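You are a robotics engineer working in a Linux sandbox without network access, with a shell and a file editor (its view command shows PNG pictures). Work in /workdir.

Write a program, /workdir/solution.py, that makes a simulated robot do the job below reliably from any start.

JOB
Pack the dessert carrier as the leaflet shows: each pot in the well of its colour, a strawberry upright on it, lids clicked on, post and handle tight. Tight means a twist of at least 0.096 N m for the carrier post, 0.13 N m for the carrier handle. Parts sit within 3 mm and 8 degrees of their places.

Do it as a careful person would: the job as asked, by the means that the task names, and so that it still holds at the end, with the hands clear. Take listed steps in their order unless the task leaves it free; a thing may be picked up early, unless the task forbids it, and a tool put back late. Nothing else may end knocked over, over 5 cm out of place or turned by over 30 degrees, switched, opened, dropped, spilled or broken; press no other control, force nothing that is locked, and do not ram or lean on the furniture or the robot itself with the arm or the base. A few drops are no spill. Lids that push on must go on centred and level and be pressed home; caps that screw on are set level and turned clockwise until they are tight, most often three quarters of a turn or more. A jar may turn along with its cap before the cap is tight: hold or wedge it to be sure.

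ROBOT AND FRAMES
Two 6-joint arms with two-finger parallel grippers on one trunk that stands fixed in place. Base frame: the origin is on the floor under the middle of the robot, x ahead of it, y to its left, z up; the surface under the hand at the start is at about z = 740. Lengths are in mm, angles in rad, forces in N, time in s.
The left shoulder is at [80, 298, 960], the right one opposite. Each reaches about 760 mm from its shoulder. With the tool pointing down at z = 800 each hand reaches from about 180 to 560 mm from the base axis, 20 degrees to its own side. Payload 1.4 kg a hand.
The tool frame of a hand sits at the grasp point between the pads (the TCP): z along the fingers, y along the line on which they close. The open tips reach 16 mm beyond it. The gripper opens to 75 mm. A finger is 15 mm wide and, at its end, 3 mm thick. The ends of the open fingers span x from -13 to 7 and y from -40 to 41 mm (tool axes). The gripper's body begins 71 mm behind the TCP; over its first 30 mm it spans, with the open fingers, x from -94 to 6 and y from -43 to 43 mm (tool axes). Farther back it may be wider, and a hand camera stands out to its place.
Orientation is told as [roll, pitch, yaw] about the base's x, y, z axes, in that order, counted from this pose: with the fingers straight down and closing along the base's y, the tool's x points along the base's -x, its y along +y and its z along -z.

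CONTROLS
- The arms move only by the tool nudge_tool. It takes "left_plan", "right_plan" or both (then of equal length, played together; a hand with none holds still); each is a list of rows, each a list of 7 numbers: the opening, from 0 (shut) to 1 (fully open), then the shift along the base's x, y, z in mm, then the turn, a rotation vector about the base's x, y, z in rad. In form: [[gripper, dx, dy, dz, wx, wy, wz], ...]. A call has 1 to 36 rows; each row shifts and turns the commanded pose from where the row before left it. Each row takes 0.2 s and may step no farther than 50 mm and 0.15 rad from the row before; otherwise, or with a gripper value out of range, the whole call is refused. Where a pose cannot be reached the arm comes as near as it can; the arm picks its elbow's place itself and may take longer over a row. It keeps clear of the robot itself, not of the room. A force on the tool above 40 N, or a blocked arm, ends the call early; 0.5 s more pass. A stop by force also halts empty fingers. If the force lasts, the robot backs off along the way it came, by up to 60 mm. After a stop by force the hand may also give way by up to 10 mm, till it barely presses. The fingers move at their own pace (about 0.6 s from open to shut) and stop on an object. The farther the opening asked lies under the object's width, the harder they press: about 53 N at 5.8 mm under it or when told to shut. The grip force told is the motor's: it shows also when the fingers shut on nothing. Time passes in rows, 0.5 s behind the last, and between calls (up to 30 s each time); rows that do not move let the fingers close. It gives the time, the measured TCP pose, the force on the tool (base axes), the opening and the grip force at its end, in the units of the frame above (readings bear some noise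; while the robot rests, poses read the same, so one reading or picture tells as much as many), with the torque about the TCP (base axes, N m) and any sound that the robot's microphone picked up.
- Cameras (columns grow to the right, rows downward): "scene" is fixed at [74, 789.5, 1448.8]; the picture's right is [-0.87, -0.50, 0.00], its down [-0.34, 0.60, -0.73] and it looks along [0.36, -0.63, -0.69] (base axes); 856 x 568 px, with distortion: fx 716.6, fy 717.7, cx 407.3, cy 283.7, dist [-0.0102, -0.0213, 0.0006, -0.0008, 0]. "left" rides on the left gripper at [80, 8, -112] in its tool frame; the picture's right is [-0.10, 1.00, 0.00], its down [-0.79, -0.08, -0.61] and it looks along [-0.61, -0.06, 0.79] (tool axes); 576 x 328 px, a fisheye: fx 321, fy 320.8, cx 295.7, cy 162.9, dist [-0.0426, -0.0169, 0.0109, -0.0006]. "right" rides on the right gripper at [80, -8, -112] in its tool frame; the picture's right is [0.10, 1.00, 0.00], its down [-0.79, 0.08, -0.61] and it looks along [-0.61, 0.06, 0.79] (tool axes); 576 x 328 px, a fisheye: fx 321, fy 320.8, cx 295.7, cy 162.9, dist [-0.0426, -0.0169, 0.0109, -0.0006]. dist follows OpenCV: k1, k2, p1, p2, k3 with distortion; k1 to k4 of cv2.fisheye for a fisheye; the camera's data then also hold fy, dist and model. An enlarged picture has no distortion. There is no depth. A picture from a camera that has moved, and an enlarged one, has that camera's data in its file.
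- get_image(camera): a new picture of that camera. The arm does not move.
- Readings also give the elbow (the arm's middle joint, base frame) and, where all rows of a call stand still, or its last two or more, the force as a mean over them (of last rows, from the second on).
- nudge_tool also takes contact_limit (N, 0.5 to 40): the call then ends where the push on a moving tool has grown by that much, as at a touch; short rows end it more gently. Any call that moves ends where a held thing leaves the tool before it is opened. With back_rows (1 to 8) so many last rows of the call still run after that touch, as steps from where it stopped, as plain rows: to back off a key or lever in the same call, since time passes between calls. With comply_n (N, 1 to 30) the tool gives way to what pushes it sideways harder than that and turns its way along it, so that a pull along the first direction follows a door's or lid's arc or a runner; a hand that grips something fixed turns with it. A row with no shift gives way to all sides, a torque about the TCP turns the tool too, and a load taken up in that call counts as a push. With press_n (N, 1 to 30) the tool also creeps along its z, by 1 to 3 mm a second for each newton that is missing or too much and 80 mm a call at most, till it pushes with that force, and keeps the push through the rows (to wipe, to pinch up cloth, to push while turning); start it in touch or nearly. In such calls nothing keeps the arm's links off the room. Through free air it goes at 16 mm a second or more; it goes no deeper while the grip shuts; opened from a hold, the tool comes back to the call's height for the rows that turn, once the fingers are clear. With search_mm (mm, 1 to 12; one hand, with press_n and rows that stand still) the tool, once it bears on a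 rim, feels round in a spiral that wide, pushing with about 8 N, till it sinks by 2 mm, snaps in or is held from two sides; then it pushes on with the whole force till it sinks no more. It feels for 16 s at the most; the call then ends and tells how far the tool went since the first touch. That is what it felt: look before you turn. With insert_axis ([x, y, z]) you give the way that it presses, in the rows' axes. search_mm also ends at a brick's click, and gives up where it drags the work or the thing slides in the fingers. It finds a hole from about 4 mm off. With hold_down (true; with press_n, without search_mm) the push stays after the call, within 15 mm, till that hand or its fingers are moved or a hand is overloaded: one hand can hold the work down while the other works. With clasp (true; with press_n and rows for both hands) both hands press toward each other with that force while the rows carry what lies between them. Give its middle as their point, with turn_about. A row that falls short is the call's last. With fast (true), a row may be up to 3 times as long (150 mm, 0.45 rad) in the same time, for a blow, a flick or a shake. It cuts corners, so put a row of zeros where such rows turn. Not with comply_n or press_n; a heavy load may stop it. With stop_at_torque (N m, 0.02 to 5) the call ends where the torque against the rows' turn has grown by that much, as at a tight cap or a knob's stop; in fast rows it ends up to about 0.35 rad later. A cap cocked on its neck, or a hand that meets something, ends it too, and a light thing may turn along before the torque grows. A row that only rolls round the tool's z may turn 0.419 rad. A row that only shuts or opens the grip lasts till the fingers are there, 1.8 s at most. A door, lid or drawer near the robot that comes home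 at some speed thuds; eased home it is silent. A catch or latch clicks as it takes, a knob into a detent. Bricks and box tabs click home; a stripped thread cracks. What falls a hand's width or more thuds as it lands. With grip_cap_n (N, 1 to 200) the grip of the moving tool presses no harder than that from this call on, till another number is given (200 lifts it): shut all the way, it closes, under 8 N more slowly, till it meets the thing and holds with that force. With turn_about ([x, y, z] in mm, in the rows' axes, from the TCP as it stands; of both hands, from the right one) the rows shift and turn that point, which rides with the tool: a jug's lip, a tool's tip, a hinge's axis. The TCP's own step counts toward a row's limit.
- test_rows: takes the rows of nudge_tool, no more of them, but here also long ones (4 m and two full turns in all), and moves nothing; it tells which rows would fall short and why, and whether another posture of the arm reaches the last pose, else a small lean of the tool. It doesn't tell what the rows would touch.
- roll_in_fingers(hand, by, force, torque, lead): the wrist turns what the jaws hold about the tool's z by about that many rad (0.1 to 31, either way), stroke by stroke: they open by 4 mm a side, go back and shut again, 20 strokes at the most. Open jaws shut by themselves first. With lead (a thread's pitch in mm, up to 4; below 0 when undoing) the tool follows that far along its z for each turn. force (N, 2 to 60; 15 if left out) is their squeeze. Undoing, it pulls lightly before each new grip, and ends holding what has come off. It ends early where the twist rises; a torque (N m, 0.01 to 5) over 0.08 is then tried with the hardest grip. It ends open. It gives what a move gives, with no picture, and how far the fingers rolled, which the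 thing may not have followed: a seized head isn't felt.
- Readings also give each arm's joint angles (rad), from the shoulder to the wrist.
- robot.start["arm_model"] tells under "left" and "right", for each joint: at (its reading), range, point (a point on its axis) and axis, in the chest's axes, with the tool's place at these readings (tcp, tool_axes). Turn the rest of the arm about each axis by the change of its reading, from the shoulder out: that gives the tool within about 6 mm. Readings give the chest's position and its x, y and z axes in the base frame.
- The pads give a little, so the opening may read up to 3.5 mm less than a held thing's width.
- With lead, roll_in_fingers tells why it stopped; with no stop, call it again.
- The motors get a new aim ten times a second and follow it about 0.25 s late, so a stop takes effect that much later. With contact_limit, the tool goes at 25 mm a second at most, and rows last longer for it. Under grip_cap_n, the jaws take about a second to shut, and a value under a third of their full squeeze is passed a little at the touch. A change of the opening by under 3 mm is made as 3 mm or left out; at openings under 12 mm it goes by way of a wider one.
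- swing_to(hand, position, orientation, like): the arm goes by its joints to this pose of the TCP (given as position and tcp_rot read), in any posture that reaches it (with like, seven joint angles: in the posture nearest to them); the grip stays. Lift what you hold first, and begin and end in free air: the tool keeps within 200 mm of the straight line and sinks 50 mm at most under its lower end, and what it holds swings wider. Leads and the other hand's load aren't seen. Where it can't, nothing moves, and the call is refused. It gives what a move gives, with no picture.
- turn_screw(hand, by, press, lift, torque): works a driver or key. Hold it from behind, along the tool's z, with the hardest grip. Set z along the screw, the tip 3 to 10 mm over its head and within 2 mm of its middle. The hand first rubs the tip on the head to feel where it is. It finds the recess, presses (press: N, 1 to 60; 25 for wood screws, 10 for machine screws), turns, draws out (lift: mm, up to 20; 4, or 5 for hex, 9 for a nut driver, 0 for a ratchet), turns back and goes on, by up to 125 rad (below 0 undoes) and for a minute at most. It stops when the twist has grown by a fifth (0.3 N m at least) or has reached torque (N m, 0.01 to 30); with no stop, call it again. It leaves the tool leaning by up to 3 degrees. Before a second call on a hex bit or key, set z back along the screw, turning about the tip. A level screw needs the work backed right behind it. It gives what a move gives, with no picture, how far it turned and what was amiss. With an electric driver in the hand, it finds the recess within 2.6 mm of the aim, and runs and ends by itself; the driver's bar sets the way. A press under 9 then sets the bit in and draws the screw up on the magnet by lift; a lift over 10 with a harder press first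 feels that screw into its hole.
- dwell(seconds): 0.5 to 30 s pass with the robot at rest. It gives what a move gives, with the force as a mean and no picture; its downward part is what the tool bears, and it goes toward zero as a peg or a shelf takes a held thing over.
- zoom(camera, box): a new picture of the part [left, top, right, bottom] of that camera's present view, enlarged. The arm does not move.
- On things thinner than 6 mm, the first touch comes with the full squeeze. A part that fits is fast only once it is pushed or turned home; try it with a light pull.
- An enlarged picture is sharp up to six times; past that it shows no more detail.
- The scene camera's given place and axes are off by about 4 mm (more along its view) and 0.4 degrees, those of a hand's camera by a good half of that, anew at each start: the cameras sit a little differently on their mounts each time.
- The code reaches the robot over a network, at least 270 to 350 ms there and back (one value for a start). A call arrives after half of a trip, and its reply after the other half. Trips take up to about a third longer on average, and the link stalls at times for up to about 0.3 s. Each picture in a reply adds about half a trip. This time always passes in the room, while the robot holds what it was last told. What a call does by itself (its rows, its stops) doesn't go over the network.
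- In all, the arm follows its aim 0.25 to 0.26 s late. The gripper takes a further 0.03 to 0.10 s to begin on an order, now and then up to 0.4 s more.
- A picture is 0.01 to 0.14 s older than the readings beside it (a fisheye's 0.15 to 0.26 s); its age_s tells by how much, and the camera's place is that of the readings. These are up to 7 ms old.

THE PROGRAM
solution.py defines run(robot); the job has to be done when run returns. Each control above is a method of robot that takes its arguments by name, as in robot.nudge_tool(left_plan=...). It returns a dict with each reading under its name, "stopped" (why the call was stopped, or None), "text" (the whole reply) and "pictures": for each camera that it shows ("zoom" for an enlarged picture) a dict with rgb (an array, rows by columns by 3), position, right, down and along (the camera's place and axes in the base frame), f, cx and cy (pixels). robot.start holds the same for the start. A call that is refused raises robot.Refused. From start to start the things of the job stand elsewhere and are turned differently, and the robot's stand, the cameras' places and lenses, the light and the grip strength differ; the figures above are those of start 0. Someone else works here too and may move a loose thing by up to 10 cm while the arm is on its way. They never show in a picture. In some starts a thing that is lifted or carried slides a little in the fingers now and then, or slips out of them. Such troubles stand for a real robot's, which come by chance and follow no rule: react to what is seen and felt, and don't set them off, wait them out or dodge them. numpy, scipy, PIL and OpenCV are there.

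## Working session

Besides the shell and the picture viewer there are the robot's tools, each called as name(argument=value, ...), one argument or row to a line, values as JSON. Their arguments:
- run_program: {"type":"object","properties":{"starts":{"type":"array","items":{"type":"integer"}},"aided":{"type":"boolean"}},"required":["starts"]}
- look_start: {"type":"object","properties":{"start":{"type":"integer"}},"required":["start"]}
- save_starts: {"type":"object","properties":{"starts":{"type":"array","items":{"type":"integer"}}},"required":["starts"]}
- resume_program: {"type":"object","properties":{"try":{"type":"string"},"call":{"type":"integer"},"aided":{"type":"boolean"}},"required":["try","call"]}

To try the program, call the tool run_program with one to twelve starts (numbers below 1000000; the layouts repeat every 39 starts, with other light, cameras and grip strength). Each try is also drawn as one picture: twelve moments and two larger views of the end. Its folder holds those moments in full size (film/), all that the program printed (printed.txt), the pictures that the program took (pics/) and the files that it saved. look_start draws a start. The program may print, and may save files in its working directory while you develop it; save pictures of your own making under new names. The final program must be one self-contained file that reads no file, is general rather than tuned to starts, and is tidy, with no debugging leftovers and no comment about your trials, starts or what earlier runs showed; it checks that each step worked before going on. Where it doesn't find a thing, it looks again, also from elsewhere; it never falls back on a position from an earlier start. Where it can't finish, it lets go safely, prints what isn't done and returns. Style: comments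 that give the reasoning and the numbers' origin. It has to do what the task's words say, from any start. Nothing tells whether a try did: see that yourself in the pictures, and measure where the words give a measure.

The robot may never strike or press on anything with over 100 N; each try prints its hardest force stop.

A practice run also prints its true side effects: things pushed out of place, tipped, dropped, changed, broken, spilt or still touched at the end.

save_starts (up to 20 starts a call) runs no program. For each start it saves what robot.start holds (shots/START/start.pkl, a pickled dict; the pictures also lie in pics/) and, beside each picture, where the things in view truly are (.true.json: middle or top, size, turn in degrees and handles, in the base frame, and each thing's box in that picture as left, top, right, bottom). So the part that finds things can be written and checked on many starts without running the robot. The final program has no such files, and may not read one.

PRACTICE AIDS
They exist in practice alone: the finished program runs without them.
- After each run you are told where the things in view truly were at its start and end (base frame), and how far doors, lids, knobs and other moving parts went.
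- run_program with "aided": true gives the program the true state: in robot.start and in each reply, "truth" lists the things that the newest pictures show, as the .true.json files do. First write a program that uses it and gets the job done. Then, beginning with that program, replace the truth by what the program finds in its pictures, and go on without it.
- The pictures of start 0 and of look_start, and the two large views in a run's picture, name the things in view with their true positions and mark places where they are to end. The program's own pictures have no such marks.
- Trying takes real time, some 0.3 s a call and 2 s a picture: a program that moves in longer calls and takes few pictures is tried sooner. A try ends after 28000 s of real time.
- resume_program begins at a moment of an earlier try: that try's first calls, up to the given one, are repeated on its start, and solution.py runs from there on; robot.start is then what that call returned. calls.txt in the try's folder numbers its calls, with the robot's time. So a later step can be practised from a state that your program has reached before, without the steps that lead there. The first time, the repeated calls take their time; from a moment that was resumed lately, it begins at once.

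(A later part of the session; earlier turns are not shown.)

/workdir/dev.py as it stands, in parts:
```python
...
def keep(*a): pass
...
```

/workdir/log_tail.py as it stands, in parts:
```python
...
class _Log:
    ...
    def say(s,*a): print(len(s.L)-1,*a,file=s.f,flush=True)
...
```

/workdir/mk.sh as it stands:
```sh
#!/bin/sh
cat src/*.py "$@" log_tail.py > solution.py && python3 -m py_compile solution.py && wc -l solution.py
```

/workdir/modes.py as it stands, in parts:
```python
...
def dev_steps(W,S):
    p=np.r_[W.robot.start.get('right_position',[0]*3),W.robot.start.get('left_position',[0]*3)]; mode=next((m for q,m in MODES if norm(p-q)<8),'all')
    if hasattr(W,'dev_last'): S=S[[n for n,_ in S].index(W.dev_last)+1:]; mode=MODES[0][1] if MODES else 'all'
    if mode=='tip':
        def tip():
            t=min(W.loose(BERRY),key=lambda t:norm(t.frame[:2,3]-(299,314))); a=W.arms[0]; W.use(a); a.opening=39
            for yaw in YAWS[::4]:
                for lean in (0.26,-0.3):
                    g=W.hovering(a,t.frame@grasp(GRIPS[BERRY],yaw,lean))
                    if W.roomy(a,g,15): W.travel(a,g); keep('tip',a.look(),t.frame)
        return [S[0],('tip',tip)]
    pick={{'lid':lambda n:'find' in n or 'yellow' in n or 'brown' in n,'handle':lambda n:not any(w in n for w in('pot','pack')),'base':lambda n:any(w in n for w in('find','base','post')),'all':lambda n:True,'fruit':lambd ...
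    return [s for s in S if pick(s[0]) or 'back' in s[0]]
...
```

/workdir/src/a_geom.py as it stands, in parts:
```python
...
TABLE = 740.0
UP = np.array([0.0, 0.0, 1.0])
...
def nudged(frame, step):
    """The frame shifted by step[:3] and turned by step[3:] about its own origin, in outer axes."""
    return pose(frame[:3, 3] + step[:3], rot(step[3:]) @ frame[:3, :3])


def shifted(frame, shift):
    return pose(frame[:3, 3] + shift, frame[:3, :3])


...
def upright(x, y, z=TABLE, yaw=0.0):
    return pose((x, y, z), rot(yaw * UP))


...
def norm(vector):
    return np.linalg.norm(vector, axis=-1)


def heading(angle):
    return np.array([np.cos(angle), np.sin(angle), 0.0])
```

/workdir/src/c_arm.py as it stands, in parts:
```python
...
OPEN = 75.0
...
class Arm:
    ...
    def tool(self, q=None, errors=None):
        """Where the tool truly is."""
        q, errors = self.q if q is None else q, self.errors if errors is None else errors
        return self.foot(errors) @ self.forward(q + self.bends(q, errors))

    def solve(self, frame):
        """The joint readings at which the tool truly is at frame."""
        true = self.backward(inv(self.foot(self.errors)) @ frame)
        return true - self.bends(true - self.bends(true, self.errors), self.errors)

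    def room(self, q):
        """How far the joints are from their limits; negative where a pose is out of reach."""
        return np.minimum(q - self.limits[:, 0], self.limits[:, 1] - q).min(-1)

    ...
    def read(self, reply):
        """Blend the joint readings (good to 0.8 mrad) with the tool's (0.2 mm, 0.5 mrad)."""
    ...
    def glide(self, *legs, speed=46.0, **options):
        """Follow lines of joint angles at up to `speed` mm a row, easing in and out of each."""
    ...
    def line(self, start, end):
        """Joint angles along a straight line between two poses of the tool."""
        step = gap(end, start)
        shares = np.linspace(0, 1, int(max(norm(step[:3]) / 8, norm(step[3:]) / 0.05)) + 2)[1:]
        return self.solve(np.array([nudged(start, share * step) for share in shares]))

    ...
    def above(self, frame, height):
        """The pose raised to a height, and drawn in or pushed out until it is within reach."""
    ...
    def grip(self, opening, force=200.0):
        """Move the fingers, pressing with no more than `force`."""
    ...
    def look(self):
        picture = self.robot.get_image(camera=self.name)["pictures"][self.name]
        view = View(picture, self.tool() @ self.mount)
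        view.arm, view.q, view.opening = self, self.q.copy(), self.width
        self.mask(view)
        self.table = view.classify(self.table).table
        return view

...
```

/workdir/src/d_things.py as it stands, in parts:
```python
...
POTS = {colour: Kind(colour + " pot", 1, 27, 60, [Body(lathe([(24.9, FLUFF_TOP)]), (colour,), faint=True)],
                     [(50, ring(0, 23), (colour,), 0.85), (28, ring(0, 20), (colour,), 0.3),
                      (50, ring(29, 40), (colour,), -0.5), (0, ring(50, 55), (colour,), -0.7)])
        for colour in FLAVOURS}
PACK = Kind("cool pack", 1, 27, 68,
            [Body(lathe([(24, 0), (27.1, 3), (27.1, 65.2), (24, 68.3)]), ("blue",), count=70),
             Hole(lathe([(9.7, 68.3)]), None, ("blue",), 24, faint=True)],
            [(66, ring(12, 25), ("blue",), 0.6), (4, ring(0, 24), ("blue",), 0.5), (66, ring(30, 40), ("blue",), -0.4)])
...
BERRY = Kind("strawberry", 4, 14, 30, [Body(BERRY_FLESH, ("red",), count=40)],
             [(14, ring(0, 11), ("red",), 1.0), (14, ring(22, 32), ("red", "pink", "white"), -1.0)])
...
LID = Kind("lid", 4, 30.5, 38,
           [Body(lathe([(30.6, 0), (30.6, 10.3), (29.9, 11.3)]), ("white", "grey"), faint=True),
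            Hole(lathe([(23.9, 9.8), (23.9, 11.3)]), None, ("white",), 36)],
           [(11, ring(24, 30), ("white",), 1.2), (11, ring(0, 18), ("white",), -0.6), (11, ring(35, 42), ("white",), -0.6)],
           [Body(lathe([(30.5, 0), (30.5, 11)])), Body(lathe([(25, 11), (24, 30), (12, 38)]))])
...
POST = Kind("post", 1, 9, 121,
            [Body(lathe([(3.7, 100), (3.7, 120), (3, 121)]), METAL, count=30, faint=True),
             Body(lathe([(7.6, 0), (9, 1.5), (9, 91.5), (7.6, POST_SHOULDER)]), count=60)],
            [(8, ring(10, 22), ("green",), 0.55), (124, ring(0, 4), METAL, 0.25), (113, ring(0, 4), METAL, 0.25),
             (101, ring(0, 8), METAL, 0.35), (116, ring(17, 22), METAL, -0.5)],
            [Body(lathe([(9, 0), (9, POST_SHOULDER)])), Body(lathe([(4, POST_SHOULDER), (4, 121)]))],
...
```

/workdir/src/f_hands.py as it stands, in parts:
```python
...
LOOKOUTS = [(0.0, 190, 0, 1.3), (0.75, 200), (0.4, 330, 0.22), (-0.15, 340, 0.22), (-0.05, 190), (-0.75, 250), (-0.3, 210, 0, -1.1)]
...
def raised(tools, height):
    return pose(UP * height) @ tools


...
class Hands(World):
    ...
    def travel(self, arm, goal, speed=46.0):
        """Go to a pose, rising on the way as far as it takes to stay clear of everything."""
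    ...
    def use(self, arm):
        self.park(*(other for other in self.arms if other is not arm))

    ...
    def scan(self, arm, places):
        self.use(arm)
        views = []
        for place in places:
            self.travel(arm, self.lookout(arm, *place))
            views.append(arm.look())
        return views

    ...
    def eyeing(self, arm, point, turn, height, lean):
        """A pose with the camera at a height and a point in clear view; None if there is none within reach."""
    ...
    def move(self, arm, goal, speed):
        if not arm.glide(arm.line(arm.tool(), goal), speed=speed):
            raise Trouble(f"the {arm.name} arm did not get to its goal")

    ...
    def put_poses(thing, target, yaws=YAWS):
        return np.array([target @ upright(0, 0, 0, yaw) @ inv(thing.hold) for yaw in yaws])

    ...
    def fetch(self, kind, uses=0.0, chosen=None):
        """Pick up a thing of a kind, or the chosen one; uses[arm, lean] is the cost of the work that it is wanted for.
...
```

View /workdir/v/a.png

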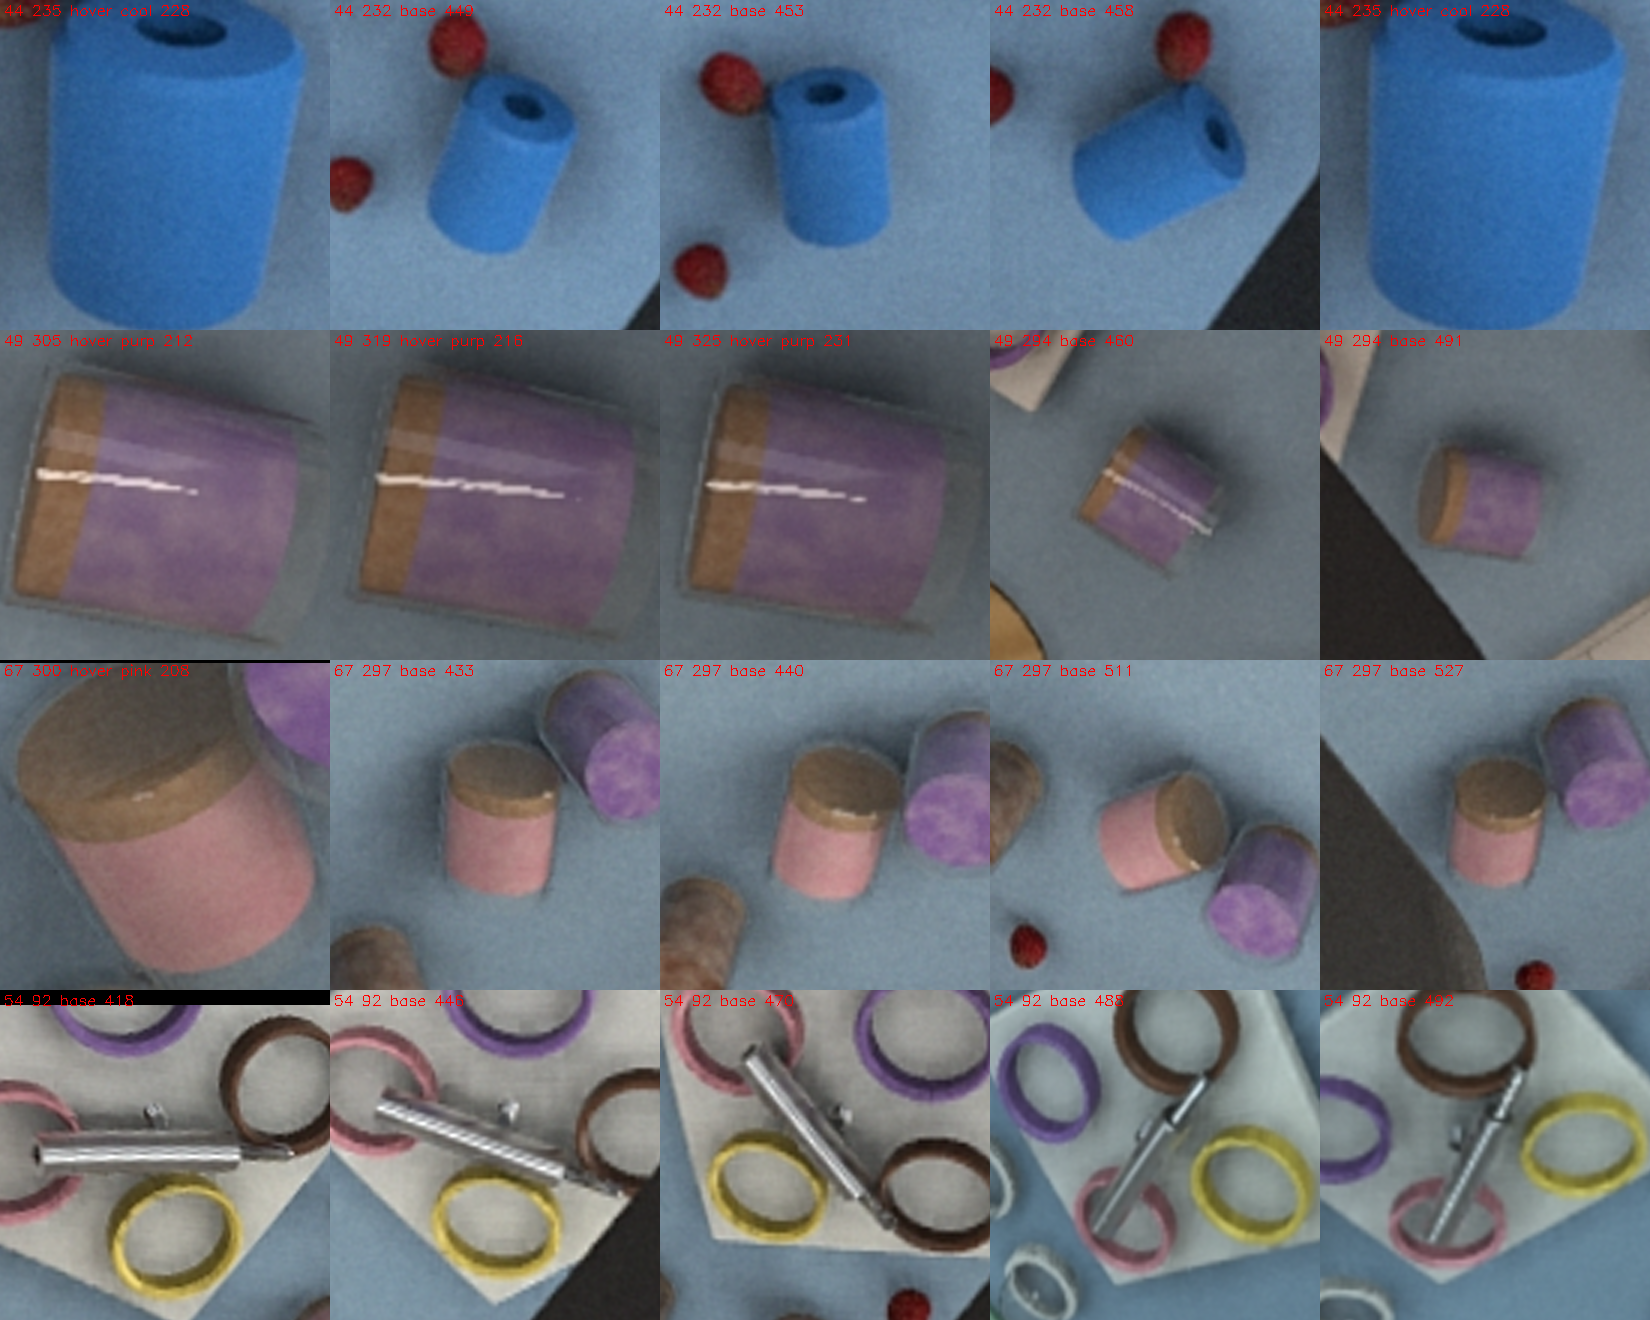

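```bash
cd /workdir && ls shots | sort -n | tr '\n' ' '; python3 - <<'EOF'
s=open('modes.py').read()
s=s.replace("""    pick={{'lid'""","""    if mode[:4]=='drop':
        rng=np.random.default_rng(int(abs(p).sum()*10)); P=list(POTS.values()); rng.shuffle(P); D=[]
        def drop(kind,onbase):
            a=W.fetch(kind); t=a.held; g=raised(a.tool(),40)
            if onbase: g=g.copy(); g[:3,3]=W.base.frame[:3,3]+[*rng.uniform(-60,60,2),g[2,3]-TABLE+25]; g=W.put_poses(t,upright(*g[:2,3],TABLE+100)); g=g[a.room(a.solve(g)).argmax()]
            g=nudged(g,np.r_[0,0,0,rng.uniform(.25,.5)*heading(rng.uniform(0,7))])
            if a.room(a.solve(g))<0: g=raised(a.tool(),40)
            W.travel(a,g); a.held=None; a.opening=OPEN; to=(W.base.frame[:3,3]-g[:3,3])*[1,1,0]; to=to/norm(to)*50
            a.glide(a.line(a.tool(),shifted(a.tool(),to+UP*10))) or a.grip(OPEN); D.append(kind); W.move(a,a.above(a.tool(),960),30)
        def views():
            W.robot.dwell(seconds=10); T={{}}
            for a in W.arms:
                for pl in LOOKOUTS:
                    keep('again',*W.scan(a,[pl]))
                    for t in LOG.L[-1][2].get('truth') or []: T[(t['name'],tuple(t['centre']))]=t
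            W.dev_truth=list(T.values())
        def close():
            for t in W.dev_truth:
                if t.get('tilt',0)>5 and 'handle' not in t['name']:
                    c=np.array(t['centre']); a=min(W.arms,key=lambda a:norm(a.root[:2]-c[:2])); W.use(a); say('FALLEN',t['name'],t['centre'],t['tilt'],t['yaw'])
                    for turn in(-1.2,0,1.2):
                        g=W.eyeing(a,c,turn,1010,0.3)
                        if g is not None: W.travel(a,g); keep('close '+t['name'],a.look(),t)
        kinds=[POST,PACK,P[0],P[1],BERRY,BERRY,LID,LID]; on=rng.permutation(8)<2
        if mode=='drop1': on[:]=0; on[0]=1
        def safe(f,*a):
            def g():
                try: f(*a)
                except Trouble as e: say('TROUBLE',e); [setattr(a,'held',None) for a in W.arms]
            return g
        return [S[0],*[(f'drop {{k}}',safe(drop,K,o)) for k,(K,o) in enumerate(zip(kinds,on))],('views',safe(views)),('close',safe(close))]
    pick={{'lid'""")
open('modes.py','w').write(s)
EOF
python3 modes.py "{44:'drop',46:'drop',47:'drop1',48:'drop',49:'drop',58:'drop',62:'drop1',40:'base',41:'lid',45:'lid'}" 2 && ./mk.sh ex12.py
```

```text
0 1 2 3 4 5 6 7 8 9 10 11 12 13 14 15 16 17 18 19 20 21 22 23 24 25 26 27 28 29 30 31 32 33 34 35 36 37 38 39 40 41 42 43 44 45 46 47 48 49 50 51 52 53 54 55 56 57 59 60 61 62 63 64 65 66 68 69 70 71 72 73 74 75 76 77 78 79 80 81 82 83 84 85 86 87 88 89 90 91 92 93 94 95 96 97 98 99 100 101 102 103 104 105 106 107 108 109 110 111 112 113 114 115 116 118 122 157 161 Traceback (most recent call last):
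  File "/workdir/modes.py", line 6, in <module>
    MODES={[(dv.start(s)['right_position']+dv.start(s)['left_position'],m) for s,m in M.items()]!r}
             ~~~~~~~~^^^
  File "/workdir/dv.py", line 8, in start
    def start(s): return pickle.load(open(f'shots/{s}/start.pkl','rb'))
                                     ~~~~^^^^^^^^^^^^^^^^^^^^^^^^^^^^^
FileNotFoundError: [Errno 2] No such file or directory: 'shots/58/start.pkl'
```

```bash
cd /workdir && ls && wc -l src/*.py && cat modes.py && cat mk.sh
```

```text
__pycache__
an1.py
an2.py
berryC.npy
col1.py
dev.py
dv.py
ed.py
ex1.py
ex10.py
ex11.py
ex12.py
ex2.py
ex3.py
ex4.py
ex5.py
ex6.py
ex7.py
ex8.py
ex9.py
fit0.py
kin.py
layouts.py
lg.sh
log_tail.py
m1.py
m2.py
m3.py
mk.sh
modes.py
p1.py
p2.py
p3.py
p4.py
pics
plot.py
runs
shots
solution.py
src
src_bak14
src_bak15
src_bak16
start0
t1.py
t2.py
t_b3.py
t_board.py
t_bp.py
t_bp2.py
t_cal.py
t_cmp.py
t_det.py
t_drift.py
t_drift2.py
t_drift3.py
t_fall.py
t_far.py
t_fing.py
t_fing2.py
t_fing3.py
t_fing4.py
t_fit.py
t_h.py
t_h2.py
t_h3.py
t_h4.py
t_hand.py
t_held.py
t_hv.py
t_hv2.py
t_k.py
t_keys.py
t_l2.py
t_lay.py
t_lid.py
t_lid2.py
t_meet.py
t_mr.py
t_n.py
t_near.py
t_p3.py
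t_pl.py
t_pl2.py
t_po.py
t_post.py
t_post2.py
t_prof.py
t_self.py
t_shape.py
t_site.py
t_sl.py
t_sl2.py
t_slip.py
t_stiff.py
t_stop.py
t_survey.py
t_top.py
t_v.py
t_x.py
tools_sheet.py
v
    80 src/a_geom.py
   278 src/b_vision.py
   384 src/c_arm.py
   192 src/d_things.py
   276 src/e_world.py
   531 src/f_hands.py
   307 src/g_job.py
    72 src/h_run.py
  2120 total
import dv,sys
M=eval(sys.argv[1]); T=int(sys.argv[2]) if len(sys.argv)>2 else 2; R=sys.argv[3] if len(sys.argv)>3 else ''
open('/workdir/ex12.py','w').write(f'''

TRIES={T}; RESUME='/workdir/runs/{R}'
MODES={[(dv.start(s)['right_position']+dv.start(s)['left_position'],m) for s,m in M.items()]!r}
def dev_steps(W,S):
    p=np.r_[W.robot.start.get('right_position',[0]*3),W.robot.start.get('left_position',[0]*3)]; mode=next((m for q,m in MODES if norm(p-q)<8),'all')
    if hasattr(W,'dev_last'): S=S[[n for n,_ in S].index(W.dev_last)+1:]; mode=MODES[0][1] if MODES else 'all'
    if mode=='tip':
        def tip():
            t=min(W.loose(BERRY),key=lambda t:norm(t.frame[:2,3]-(299,314))); a=W.arms[0]; W.use(a); a.opening=39
            for yaw in YAWS[::4]:
                for lean in (0.26,-0.3):
                    g=W.hovering(a,t.frame@grasp(GRIPS[BERRY],yaw,lean))
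                    if W.roomy(a,g,15): W.travel(a,g); keep('tip',a.look(),t.frame)
        return [S[0],('tip',tip)]
    if mode[:4]=='drop':
        rng=np.random.default_rng(int(abs(p).sum()*10)); P=list(POTS.values()); rng.shuffle(P); D=[]
        def drop(kind,onbase):
            a=W.fetch(kind); t=a.held; g=raised(a.tool(),40)
            if onbase: g=g.copy(); g[:3,3]=W.base.frame[:3,3]+[*rng.uniform(-60,60,2),g[2,3]-TABLE+25]; g=W.put_poses(t,upright(*g[:2,3],TABLE+100)); g=g[a.room(a.solve(g)).argmax()]
            g=nudged(g,np.r_[0,0,0,rng.uniform(.25,.5)*heading(rng.uniform(0,7))])
            if a.room(a.solve(g))<0: g=raised(a.tool(),40)
            W.travel(a,g); a.held=None; a.opening=OPEN; to=(W.base.frame[:3,3]-g[:3,3])*[1,1,0]; to=to/norm(to)*50
            a.glide(a.line(a.tool(),shifted(a.tool(),to+UP*10))) or a.grip(OPEN); D.append(kind); W.move(a,a.above(a.tool(),960),30)
        def views():
            W.robot.dwell(seconds=10); T={{}}
            for a in W.arms:
                for pl in LOOKOUTS:
                    keep('again',*W.scan(a,[pl]))
                    for t in LOG.L[-1][2].get('truth') or []: T[(t['name'],tuple(t['centre']))]=t
            W.dev_truth=list(T.values())
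        def close():
            for t in W.dev_truth:
                if t.get('tilt',0)>5 and 'handle' not in t['name']:
                    c=np.array(t['centre']); a=min(W.arms,key=lambda a:norm(a.root[:2]-c[:2])); W.use(a); say('FALLEN',t['name'],t['centre'],t['tilt'],t['yaw'])
                    for turn in(-1.2,0,1.2):
                        g=W.eyeing(a,c,turn,1010,0.3)
                        if g is not None: W.travel(a,g); keep('close '+t['name'],a.look(),t)
        kinds=[POST,PACK,P[0],P[1],BERRY,BERRY,LID,LID]; on=rng.permutation(8)<2
        if mode=='drop1': on[:]=0; on[0]=1
        def safe(f,*a):
            def g():
                try: f(*a)
                except Trouble as e: say('TROUBLE',e); [setattr(a,'held',None) for a in W.arms]
            return g
        return [S[0],*[(f'drop {{k}}',safe(drop,K,o)) for k,(K,o) in enumerate(zip(kinds,on))],('views',safe(views)),('close',safe(close))]
    pick={{'lid':lambda n:'find' in n or 'yellow' in n or 'brown' in n,'handle':lambda n:not any(w in n for w in('pot','pack')),'base':lambda n:any(w in n for w in('find','base','post')),'all':lambda n:True,'fruit':lambda n:'find' in n or 'pot' in n,'find':lambda n:'find' in n}}[mode]
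    return [s for s in S if pick(s[0]) or 'back' in s[0]]
''')
#!/bin/sh
cat src/*.py "$@" log_tail.py > solution.py && python3 -m py_compile solution.py && wc -l solution.py
```

```bash
cd /workdir && cat src/a_geom.py src/b_vision.py
```

```text
import functools
import itertools
from typing import NamedTuple

import cv2
import numpy as np
from scipy.ndimage import gaussian_filter1d, map_coordinates
from scipy.optimize import least_squares
from scipy.spatial.transform import Rotation

TABLE = 740.0
UP = np.array([0.0, 0.0, 1.0])
DOWN_AXES = np.diag([-1.0, 1.0, -1.0])  # tool axes at roll = pitch = yaw = 0


# ------------------------------------------------------------------ geometry

def rot(vector):
    return cv2.Rodrigues(np.asarray(vector, float))[0]


def rotvec(matrix):
    return Rotation.from_matrix(matrix).as_rotvec()


def pose(position=(0, 0, 0), axes=None):
    out = np.eye(4)
    out[:3, 3] = position
    if axes is not None:
        out[:3, :3] = axes
    return out


def inv(frame):
    return pose(-frame[:3, :3].T @ frame[:3, 3], frame[:3, :3].T)


def apply(frame, points):
    return np.asarray(points, float) @ frame[:3, :3].T + frame[:3, 3]


def nudged(frame, step):
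    """The frame shifted by step[:3] and turned by step[3:] about its own origin, in outer axes."""
    return pose(frame[:3, 3] + step[:3], rot(step[3:]) @ frame[:3, :3])


def shifted(frame, shift):
    return pose(frame[:3, 3] + shift, frame[:3, :3])


def gap(frame, origin):
    """The step that takes origin to frame."""
    return np.r_[frame[:3, 3] - origin[:3, 3], rotvec(frame[:3, :3] @ origin[:3, :3].T)]


def upright(x, y, z=TABLE, yaw=0.0):
    return pose((x, y, z), rot(yaw * UP))


def yaw_of(frame):
    return np.arctan2(frame[1, 0], frame[0, 0])


def hand_axes(yaw, lean=0.0):
    """Tool axes: yaw about the vertical; lean > 0 points the fingers away from the camera."""
    return rot(yaw * UP) @ rot([0, -lean, 0]) @ DOWN_AXES


def wrap(angle, period=2 * np.pi):
    return (angle + period / 2) % period - period / 2


def norm(vector):
    return np.linalg.norm(vector, axis=-1)


def heading(angle):
    return np.array([np.cos(angle), np.sin(angle), 0.0])


# -------------------------------------------------------------------- colour

# Colours relative to the table top's, which cancels each camera's cast and exposure:
# (log R/G, log B/G, least and greatest log brightness, spread of the first two).
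PALETTE = {
    "table": [(0.0, 0.0, -0.55, 0.2, 0.035)],
    "white": [(0.19, -0.15, -0.15, 0.5, 0.04)],
    "black": [(0.18, -0.11, -2.2, -0.75, 0.06)],
    "grey": [(0.15, -0.07, -0.75, -0.35, 0.04)],
    "yellow": [(0.24, -0.72, -0.55, 0.25, 0.06), (0.22, -0.52, -0.35, 0.25, 0.055)],
    "pink": [(0.48, -0.04, -0.4, 0.3, 0.05), (0.60, 0.0, -0.5, 0.1, 0.05), (0.38, -0.04, -0.3, 0.25, 0.04)],
    "purple": [(0.28, 0.18, -0.55, 0.1, 0.06), (0.42, 0.38, -0.8, -0.1, 0.07)],
    "brown": [(0.36, -0.23, -0.75, -0.2, 0.06), (0.56, -0.36, -1.3, -0.45, 0.07)],
    "red": [(1.2, -0.12, -1.6, -0.6, 0.17)],
    "blue": [(-0.48, 0.29, -0.9, -0.1, 0.09)],
    "wood": [(0.34, -0.48, -0.4, 0.15, 0.04)],
    "green": [(-0.06, -0.29, -0.4, 0.15, 0.045)],
    "floor": [(0.68, -0.38, -0.45, 0.1, 0.06)],
}
FLAVOURS = ("yellow", "pink", "purple", "brown")
DARK = 8.0  # added before taking logarithms, so that the grain in dark pixels stays small


def log_colour(rgb, table):
    level = np.log(rgb + DARK) - np.log(table + DARK)
    return np.stack([level[..., 0] - level[..., 1], level[..., 2] - level[..., 1], level.mean(-1)])


class View:
    """A picture with its lens, its colour classes and the camera's pose (x right, y down, z along)."""

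    def __init__(self, picture, frame):
        self.picture, self.frame = picture, frame
        self.rgb = picture["rgb"]
        self.height, self.width = self.rgb.shape[:2]
        self.hidden = np.zeros((self.height, self.width), np.uint8)
        self.classes, self.table = {}, None

    def pixels(self, points):
        """Where points, given in the camera's frame, appear."""
        lens, (x, y, z) = self.picture, np.moveaxis(points, -1, 0)
        k = lens.get("dist")
        if lens.get("model") == "fisheye":
            radius = np.maximum(np.hypot(x, y), 1e-9)
            angle = np.minimum(np.arctan2(radius, z), 1.5)
            scale = angle * np.polyval([k[3], k[2], k[1], k[0], 1], angle ** 2) / radius
            u, v = x * scale, y * scale
        else:
            u, v = x / np.maximum(z, 1), y / np.maximum(z, 1)
            if k is not None:
                r2 = np.minimum(u * u + v * v, 1.5)
                scale = np.polyval([k[4], k[1], k[0], 1], r2)
                u, v = (u * scale + 2 * k[2] * u * v + k[3] * (r2 + 2 * u * u),
                        v * scale + 2 * k[3] * u * v + k[2] * (r2 + 2 * v * v))
        return np.stack([lens["cx"] + lens["f"] * u, lens["cy"] + lens.get("fy", lens["f"]) * v], -1)

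    def project(self, points):
        return self.pixels(apply(inv(self.frame), points))

    def visible(self, uv):
        u, v = np.moveaxis(np.rint(uv).astype(int), -1, 0)
        inside = (u >= 2) & (v >= 2) & (u < self.width - 2) & (v < self.height - 2)
        return inside & (self.hidden[v.clip(0, self.height - 1), u.clip(0, self.width - 1)] == 0)

    def colours(self, uv):
        return np.stack([map_coordinates(self.rgb[..., c], [uv[..., 1], uv[..., 0]], float, 1, "nearest")
                         for c in range(3)], -1)

    def classify(self, table=None):
        """Find the table's colour (near an earlier one, if given) and share each pixel among the classes."""
        smooth = cv2.GaussianBlur(self.rgb.astype(np.float32), (0, 0), 0.6)
        few = smooth[::3, ::3][self.hidden[::3, ::3] == 0]
        if table is None:  # the table is the commonest colour that is bluer than it is red
            blue = few[(few[:, 2] > 1.06 * few[:, 0]) & (few[:, 2] < 1.8 * few[:, 0]) & (few[:, 1] > few[:, 0])
                       & (few[:, 1] > 60)]
            table = np.median(blue if len(blue) > 50 else few, axis=0)
        for spread in (0.08, 0.05):
            u, v, level = log_colour(few, table)
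            same = few[(np.hypot(u, v) < spread) & (abs(level) < 0.5)]
            if len(same) > 400:
                same = same[same[:, 1] >= np.percentile(same[:, 1], 25)]  # without the shadows
                table = np.median(same, axis=0)
        self.table, colour = table, log_colour(smooth, table).astype(np.float32)
        scores = {}
        for name, kinds in PALETTE.items():
            best = np.full(self.hidden.shape, 1e3, np.float32)
            for u, v, low, high, spread in kinds:
                shades = [(u, v, low, high)]
                for level in np.arange(high, low, -0.1):  # bright shades are clipped in overexposed pictures
                    rgb = (table + DARK) * np.exp(np.array([u, 0, v]) - (u + v) / 3 + level) - DARK
                    if rgb.max() > 255 and (rgb.min() < 215 or name in ("table", "white")):
                        clipped = log_colour(np.minimum(rgb, 255), table)
                        shades.append((*clipped, clipped[2]))
                for a, b, low, high in np.float32(shades):
                    hue = ((colour[0] - a) ** 2 + (colour[1] - b) ** 2) / np.float32(spread ** 2)
                    best = np.minimum(best, hue + 100 * (colour[2] - colour[2].clip(low, high)) ** 2)
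            scores[name] = 1 / (1 + best / 4) ** 4
        total = sum(scores.values()) + 1e-4
        self.classes = {name: (255 * score / total).astype(np.uint8) for name, score in scores.items()}
        return self

    def share(self, names, uv):
        """How far the colour at some pixels is one of the named ones, from 0 to 1."""
        image, maps = sum(self.classes[name] for name in names), uv.reshape(-1, *uv.shape[-2:]).astype(np.float32)
        return cv2.remap(image, maps, None, cv2.INTER_LINEAR).reshape(uv.shape[:-1]) / np.float32(255)


# ------------------------------------------------------------------ outlines

RING = np.linspace(0, 2 * np.pi, 72, endpoint=False)


def lathe(profile, at=(0, 0, 0)):
    """Points on the circles (radius, height) of a turned shape."""
    return np.vstack([np.c_[r * np.cos(RING), r * np.sin(RING), np.full(len(RING), z)] for r, z in profile]) + at


def rounded_box(half, radius, at):
    arc = np.linspace(0, np.pi / 2, 4)
    corner = np.array([[np.cos(a) * np.cos(b), np.cos(a) * np.sin(b), np.sin(a)] for a in arc for b in arc])
    corner = corner * radius + np.array(half) - radius
    return np.vstack([corner * sign for sign in itertools.product((1, -1), repeat=3)]) + at


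def seen_from(eye, points, target):
    """Pinhole picture of points from eye, looking at target; its axes are right-handed like a camera's."""
    along = (target - eye) / norm(target - eye)
    right = np.cross([0.31, 0.9, 0.13], along)
    right /= norm(right)
    rays = points - eye
    flat = np.c_[rays @ right, rays @ np.cross(along, right)]
    return (1000 * flat / np.maximum(rays @ along, 1)[:, None]).astype(np.float32)


def within(polygon, points, margin=0.0):
    """Which points lie inside a convex polygon, or less than margin outside it."""
    hull = cv2.convexHull(polygon)[:, 0]
    edge = np.roll(hull, -1, axis=0) - hull
    normal = np.c_[edge[:, 1], -edge[:, 0]] / np.maximum(norm(edge), 1e-9)[:, None]
    return ((points @ normal.T - (hull * normal).sum(1)) < margin).all(1)


class Body:
    """A convex piece of a thing; its silhouette has the colours `inside` on one side, `outside` on the other.

    Where it is `faint`, a mere step in shade counts as an edge too, if less. With no colours
    given, it is a mirror that looks darker than what lies behind it.
    """

    def __init__(self, points, inside=None, outside=None, count=60, faint=False):
        self.points, self.inside, self.outside, self.count, self.faint = points, inside, outside, count, faint

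    def outline(self, eye):
        """Points on the silhouette and directions along it (clockwise in the picture)."""
        flat = seen_from(eye, self.points, self.points.mean(0))
        first = cv2.convexHull(flat, returnPoints=False)[:, 0]
        second = np.roll(first, -1)
        length = norm(flat[second] - flat[first])
        ends = np.cumsum(length)
        marks = (np.arange(self.count) + 0.5) * ends[-1] / self.count
        k = np.searchsorted(ends, marks)
        step = self.points[second[k]] - self.points[first[k]]
        return self.points[second[k]] - step * ((ends[k] - marks) / length[k])[:, None], step

    def covers(self, eye, points, margin=8.0):
        target = self.points.mean(0)
        return within(seen_from(eye, self.points, target), seen_from(eye, points, target), margin)


class Hole(Body):
    """What shows through a stack of circles; `inside` is the colour seen through them."""

    def outline(self, eye):
        circles = self.points.reshape(-1, len(RING), 3)
        flat = seen_from(eye, self.points, self.points.mean(0)).reshape(len(circles), -1, 2)
        points, steps = [], []
        for k, circle in enumerate(circles):
            keep = np.arange(len(RING)) % max(1, len(RING) // self.count) == 0
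            for other in set(range(len(circles))) - {k}:
                keep &= within(flat[other], flat[k])
            turn = np.sign(cv2.contourArea(flat[k], oriented=True))
            points.append(circle[keep])
            steps.append(turn * (np.roll(circle, -1, axis=0) - np.roll(circle, 1, axis=0))[keep])
        return np.vstack(points), np.vstack(steps)


def find_edges(view, uv, normal, body, reach):
    """Along each outward normal: the offset of the step between the body's colours, and how clear it is."""
    pace = 0.5 if reach < 10 else 1.0
    side = int(round(2.0 / pace))
    offsets = np.arange(-reach - 3, reach + 3 + pace / 2, pace)
    line = uv[:, None] + normal[:, None] * offsets[None, :, None]
    along = normal[:, None, ::-1] * [-1, 1]
    lines = np.stack([line - along, line, line + along])
    colours = view.colours(lines).mean(0)
    if body.inside or body.outside:
        inner = view.share(body.inside, lines).mean(0) if body.inside else None
        outer = view.share(body.outside, lines).mean(0) if body.outside else None
        inner, outer = 1 - outer if inner is None else inner, 1 - inner if outer is None else outer
        if body.faint:
            inner, outer = (inner, np.maximum(outer, 0.4)) if body.inside else (np.maximum(inner, 0.4), outer)
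        step = np.roll(inner, side, axis=1) * np.roll(outer, -side, axis=1)
    else:
        level = np.log(colours.mean(-1) + DARK)
        step = np.clip(5 * (np.roll(level, -side, axis=1) - np.roll(level, side, axis=1)), 0, 1)
    change = gaussian_filter1d(colours, 0.6 / pace, axis=1, order=1) / pace
    slope = norm(change) / view.table.mean()
    score = step * np.minimum(slope, 0.08) * np.exp(-0.5 * (offsets / reach) ** 2) * (abs(offsets) <= reach)
    row, k = np.arange(len(uv)), score.argmax(1).clip(3, len(offsets) - 4)
    clear = step[row, k] * (slope[row, k] > 0.02)
    # The edge lies where the colour changes fastest from the one side's to the other's.
    far = (k + 2 * side).clip(0, len(offsets) - 1), (k - 2 * side).clip(0, len(offsets) - 1)
    rate = (change * (colours[row, far[0]] - colours[row, far[1]])[:, None]).sum(-1)
    for _ in range(side + 1):
        k = (k + np.argmax([rate[row, k - 1], rate[row, k], rate[row, k + 1]], axis=0) - 1).clip(1, len(offsets) - 2)
    before, peak, after = rate[row, k - 1], rate[row, k], rate[row, k + 1]
    found = offsets[k] + pace * np.clip(0.5 * (before - after) / np.minimum(before - 2 * peak + after, -1e-6), -1, 1)
    return found, clear * view.visible(uv + normal * found[:, None])


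class Fit:
    """Moves a model until its outlines lie on the pictures' edges.

    place(x) lists (view, the thing's pose in the camera's frame, bodies, screens); screens are
    bodies in the thing's frame that hide what lies behind them. x stays near zero within `spread`.
    """

    def __init__(self, place, spread, reaches=(10, 5, 3, 2)):
        self.place, self.x, spread = place, np.zeros(len(spread)), np.array(spread, float)
        self.support, self.count, self.score, self.cover = 0.0, 0, -np.inf, np.diag(spread ** 2)
        for reach in reaches:
            self.measure(reach)
            if sum(len(seen[1]) for seen in self.seen) < 6:
                return
            clear = np.concatenate([seen[4] for seen in self.seen])
            for scale in (reach / 2, reach / 4, max(0.5, reach / 6)):
                miss = self.misses(self.x)
                slopes = np.stack([(self.misses(self.x + 1e-3 * d) - miss) * 1e3 for d in np.diag(spread)], 1)
                # Neighbouring edge points err alike, so each counts as if it were good to 1.5 px only.
                weight = clear / (1 + (miss / scale) ** 2) ** 2 / 1.5 ** 2
                normal = slopes.T * weight @ slopes + np.eye(len(spread))
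                self.x -= spread * np.linalg.solve(normal, slopes.T @ (weight * miss) + self.x / spread)
        self.cover = np.linalg.inv(normal) * np.outer(spread, spread)
        miss = self.misses(self.x)
        self.count = int((abs(miss) < 1.3).sum())
        self.support = self.count / max(self.expected, 1)
        # For weighing rival fits: close edges count for it, missing ones and a far stray from the start against it.
        self.score = np.exp(-miss ** 2 / 2).sum() - 0.3 * self.expected - 0.3 * ((self.x / spread) ** 2).sum()

    def measure(self, reach):
        self.seen, self.expected = [], 0
        for index, (view, frame, bodies, screens) in enumerate(self.place(self.x)):
            eye = inv(frame)[:3, 3]
            for body in bodies:
                points, steps = body.outline(eye)
                if not len(points):
                    continue
                uv = view.pixels(apply(frame, points))
                along = view.pixels(apply(frame, points + 0.01 * steps / norm(steps)[:, None])) - uv
                normal = along[:, ::-1] * [1, -1] / np.maximum(norm(along), 1e-9)[:, None]
                keep = view.visible(uv)
                for screen in screens:
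                    if screen is not body:
                        keep &= ~screen.covers(eye, points)
                self.expected += keep.sum()
                if keep.any():
                    points, uv, normal = points[keep], uv[keep], normal[keep]
                    found, clear = find_edges(view, uv, normal, body, reach)
                    good = clear > 0.25
                    self.seen.append((index, points[good], (uv + normal * found[:, None])[good], normal[good],
                                      clear[good]))

    def misses(self, x):
        placed = self.place(x)
        return np.concatenate([((placed[i][0].pixels(apply(placed[i][1], points)) - uv) * normal).sum(1)
                               for i, points, uv, normal, _ in self.seen])
```

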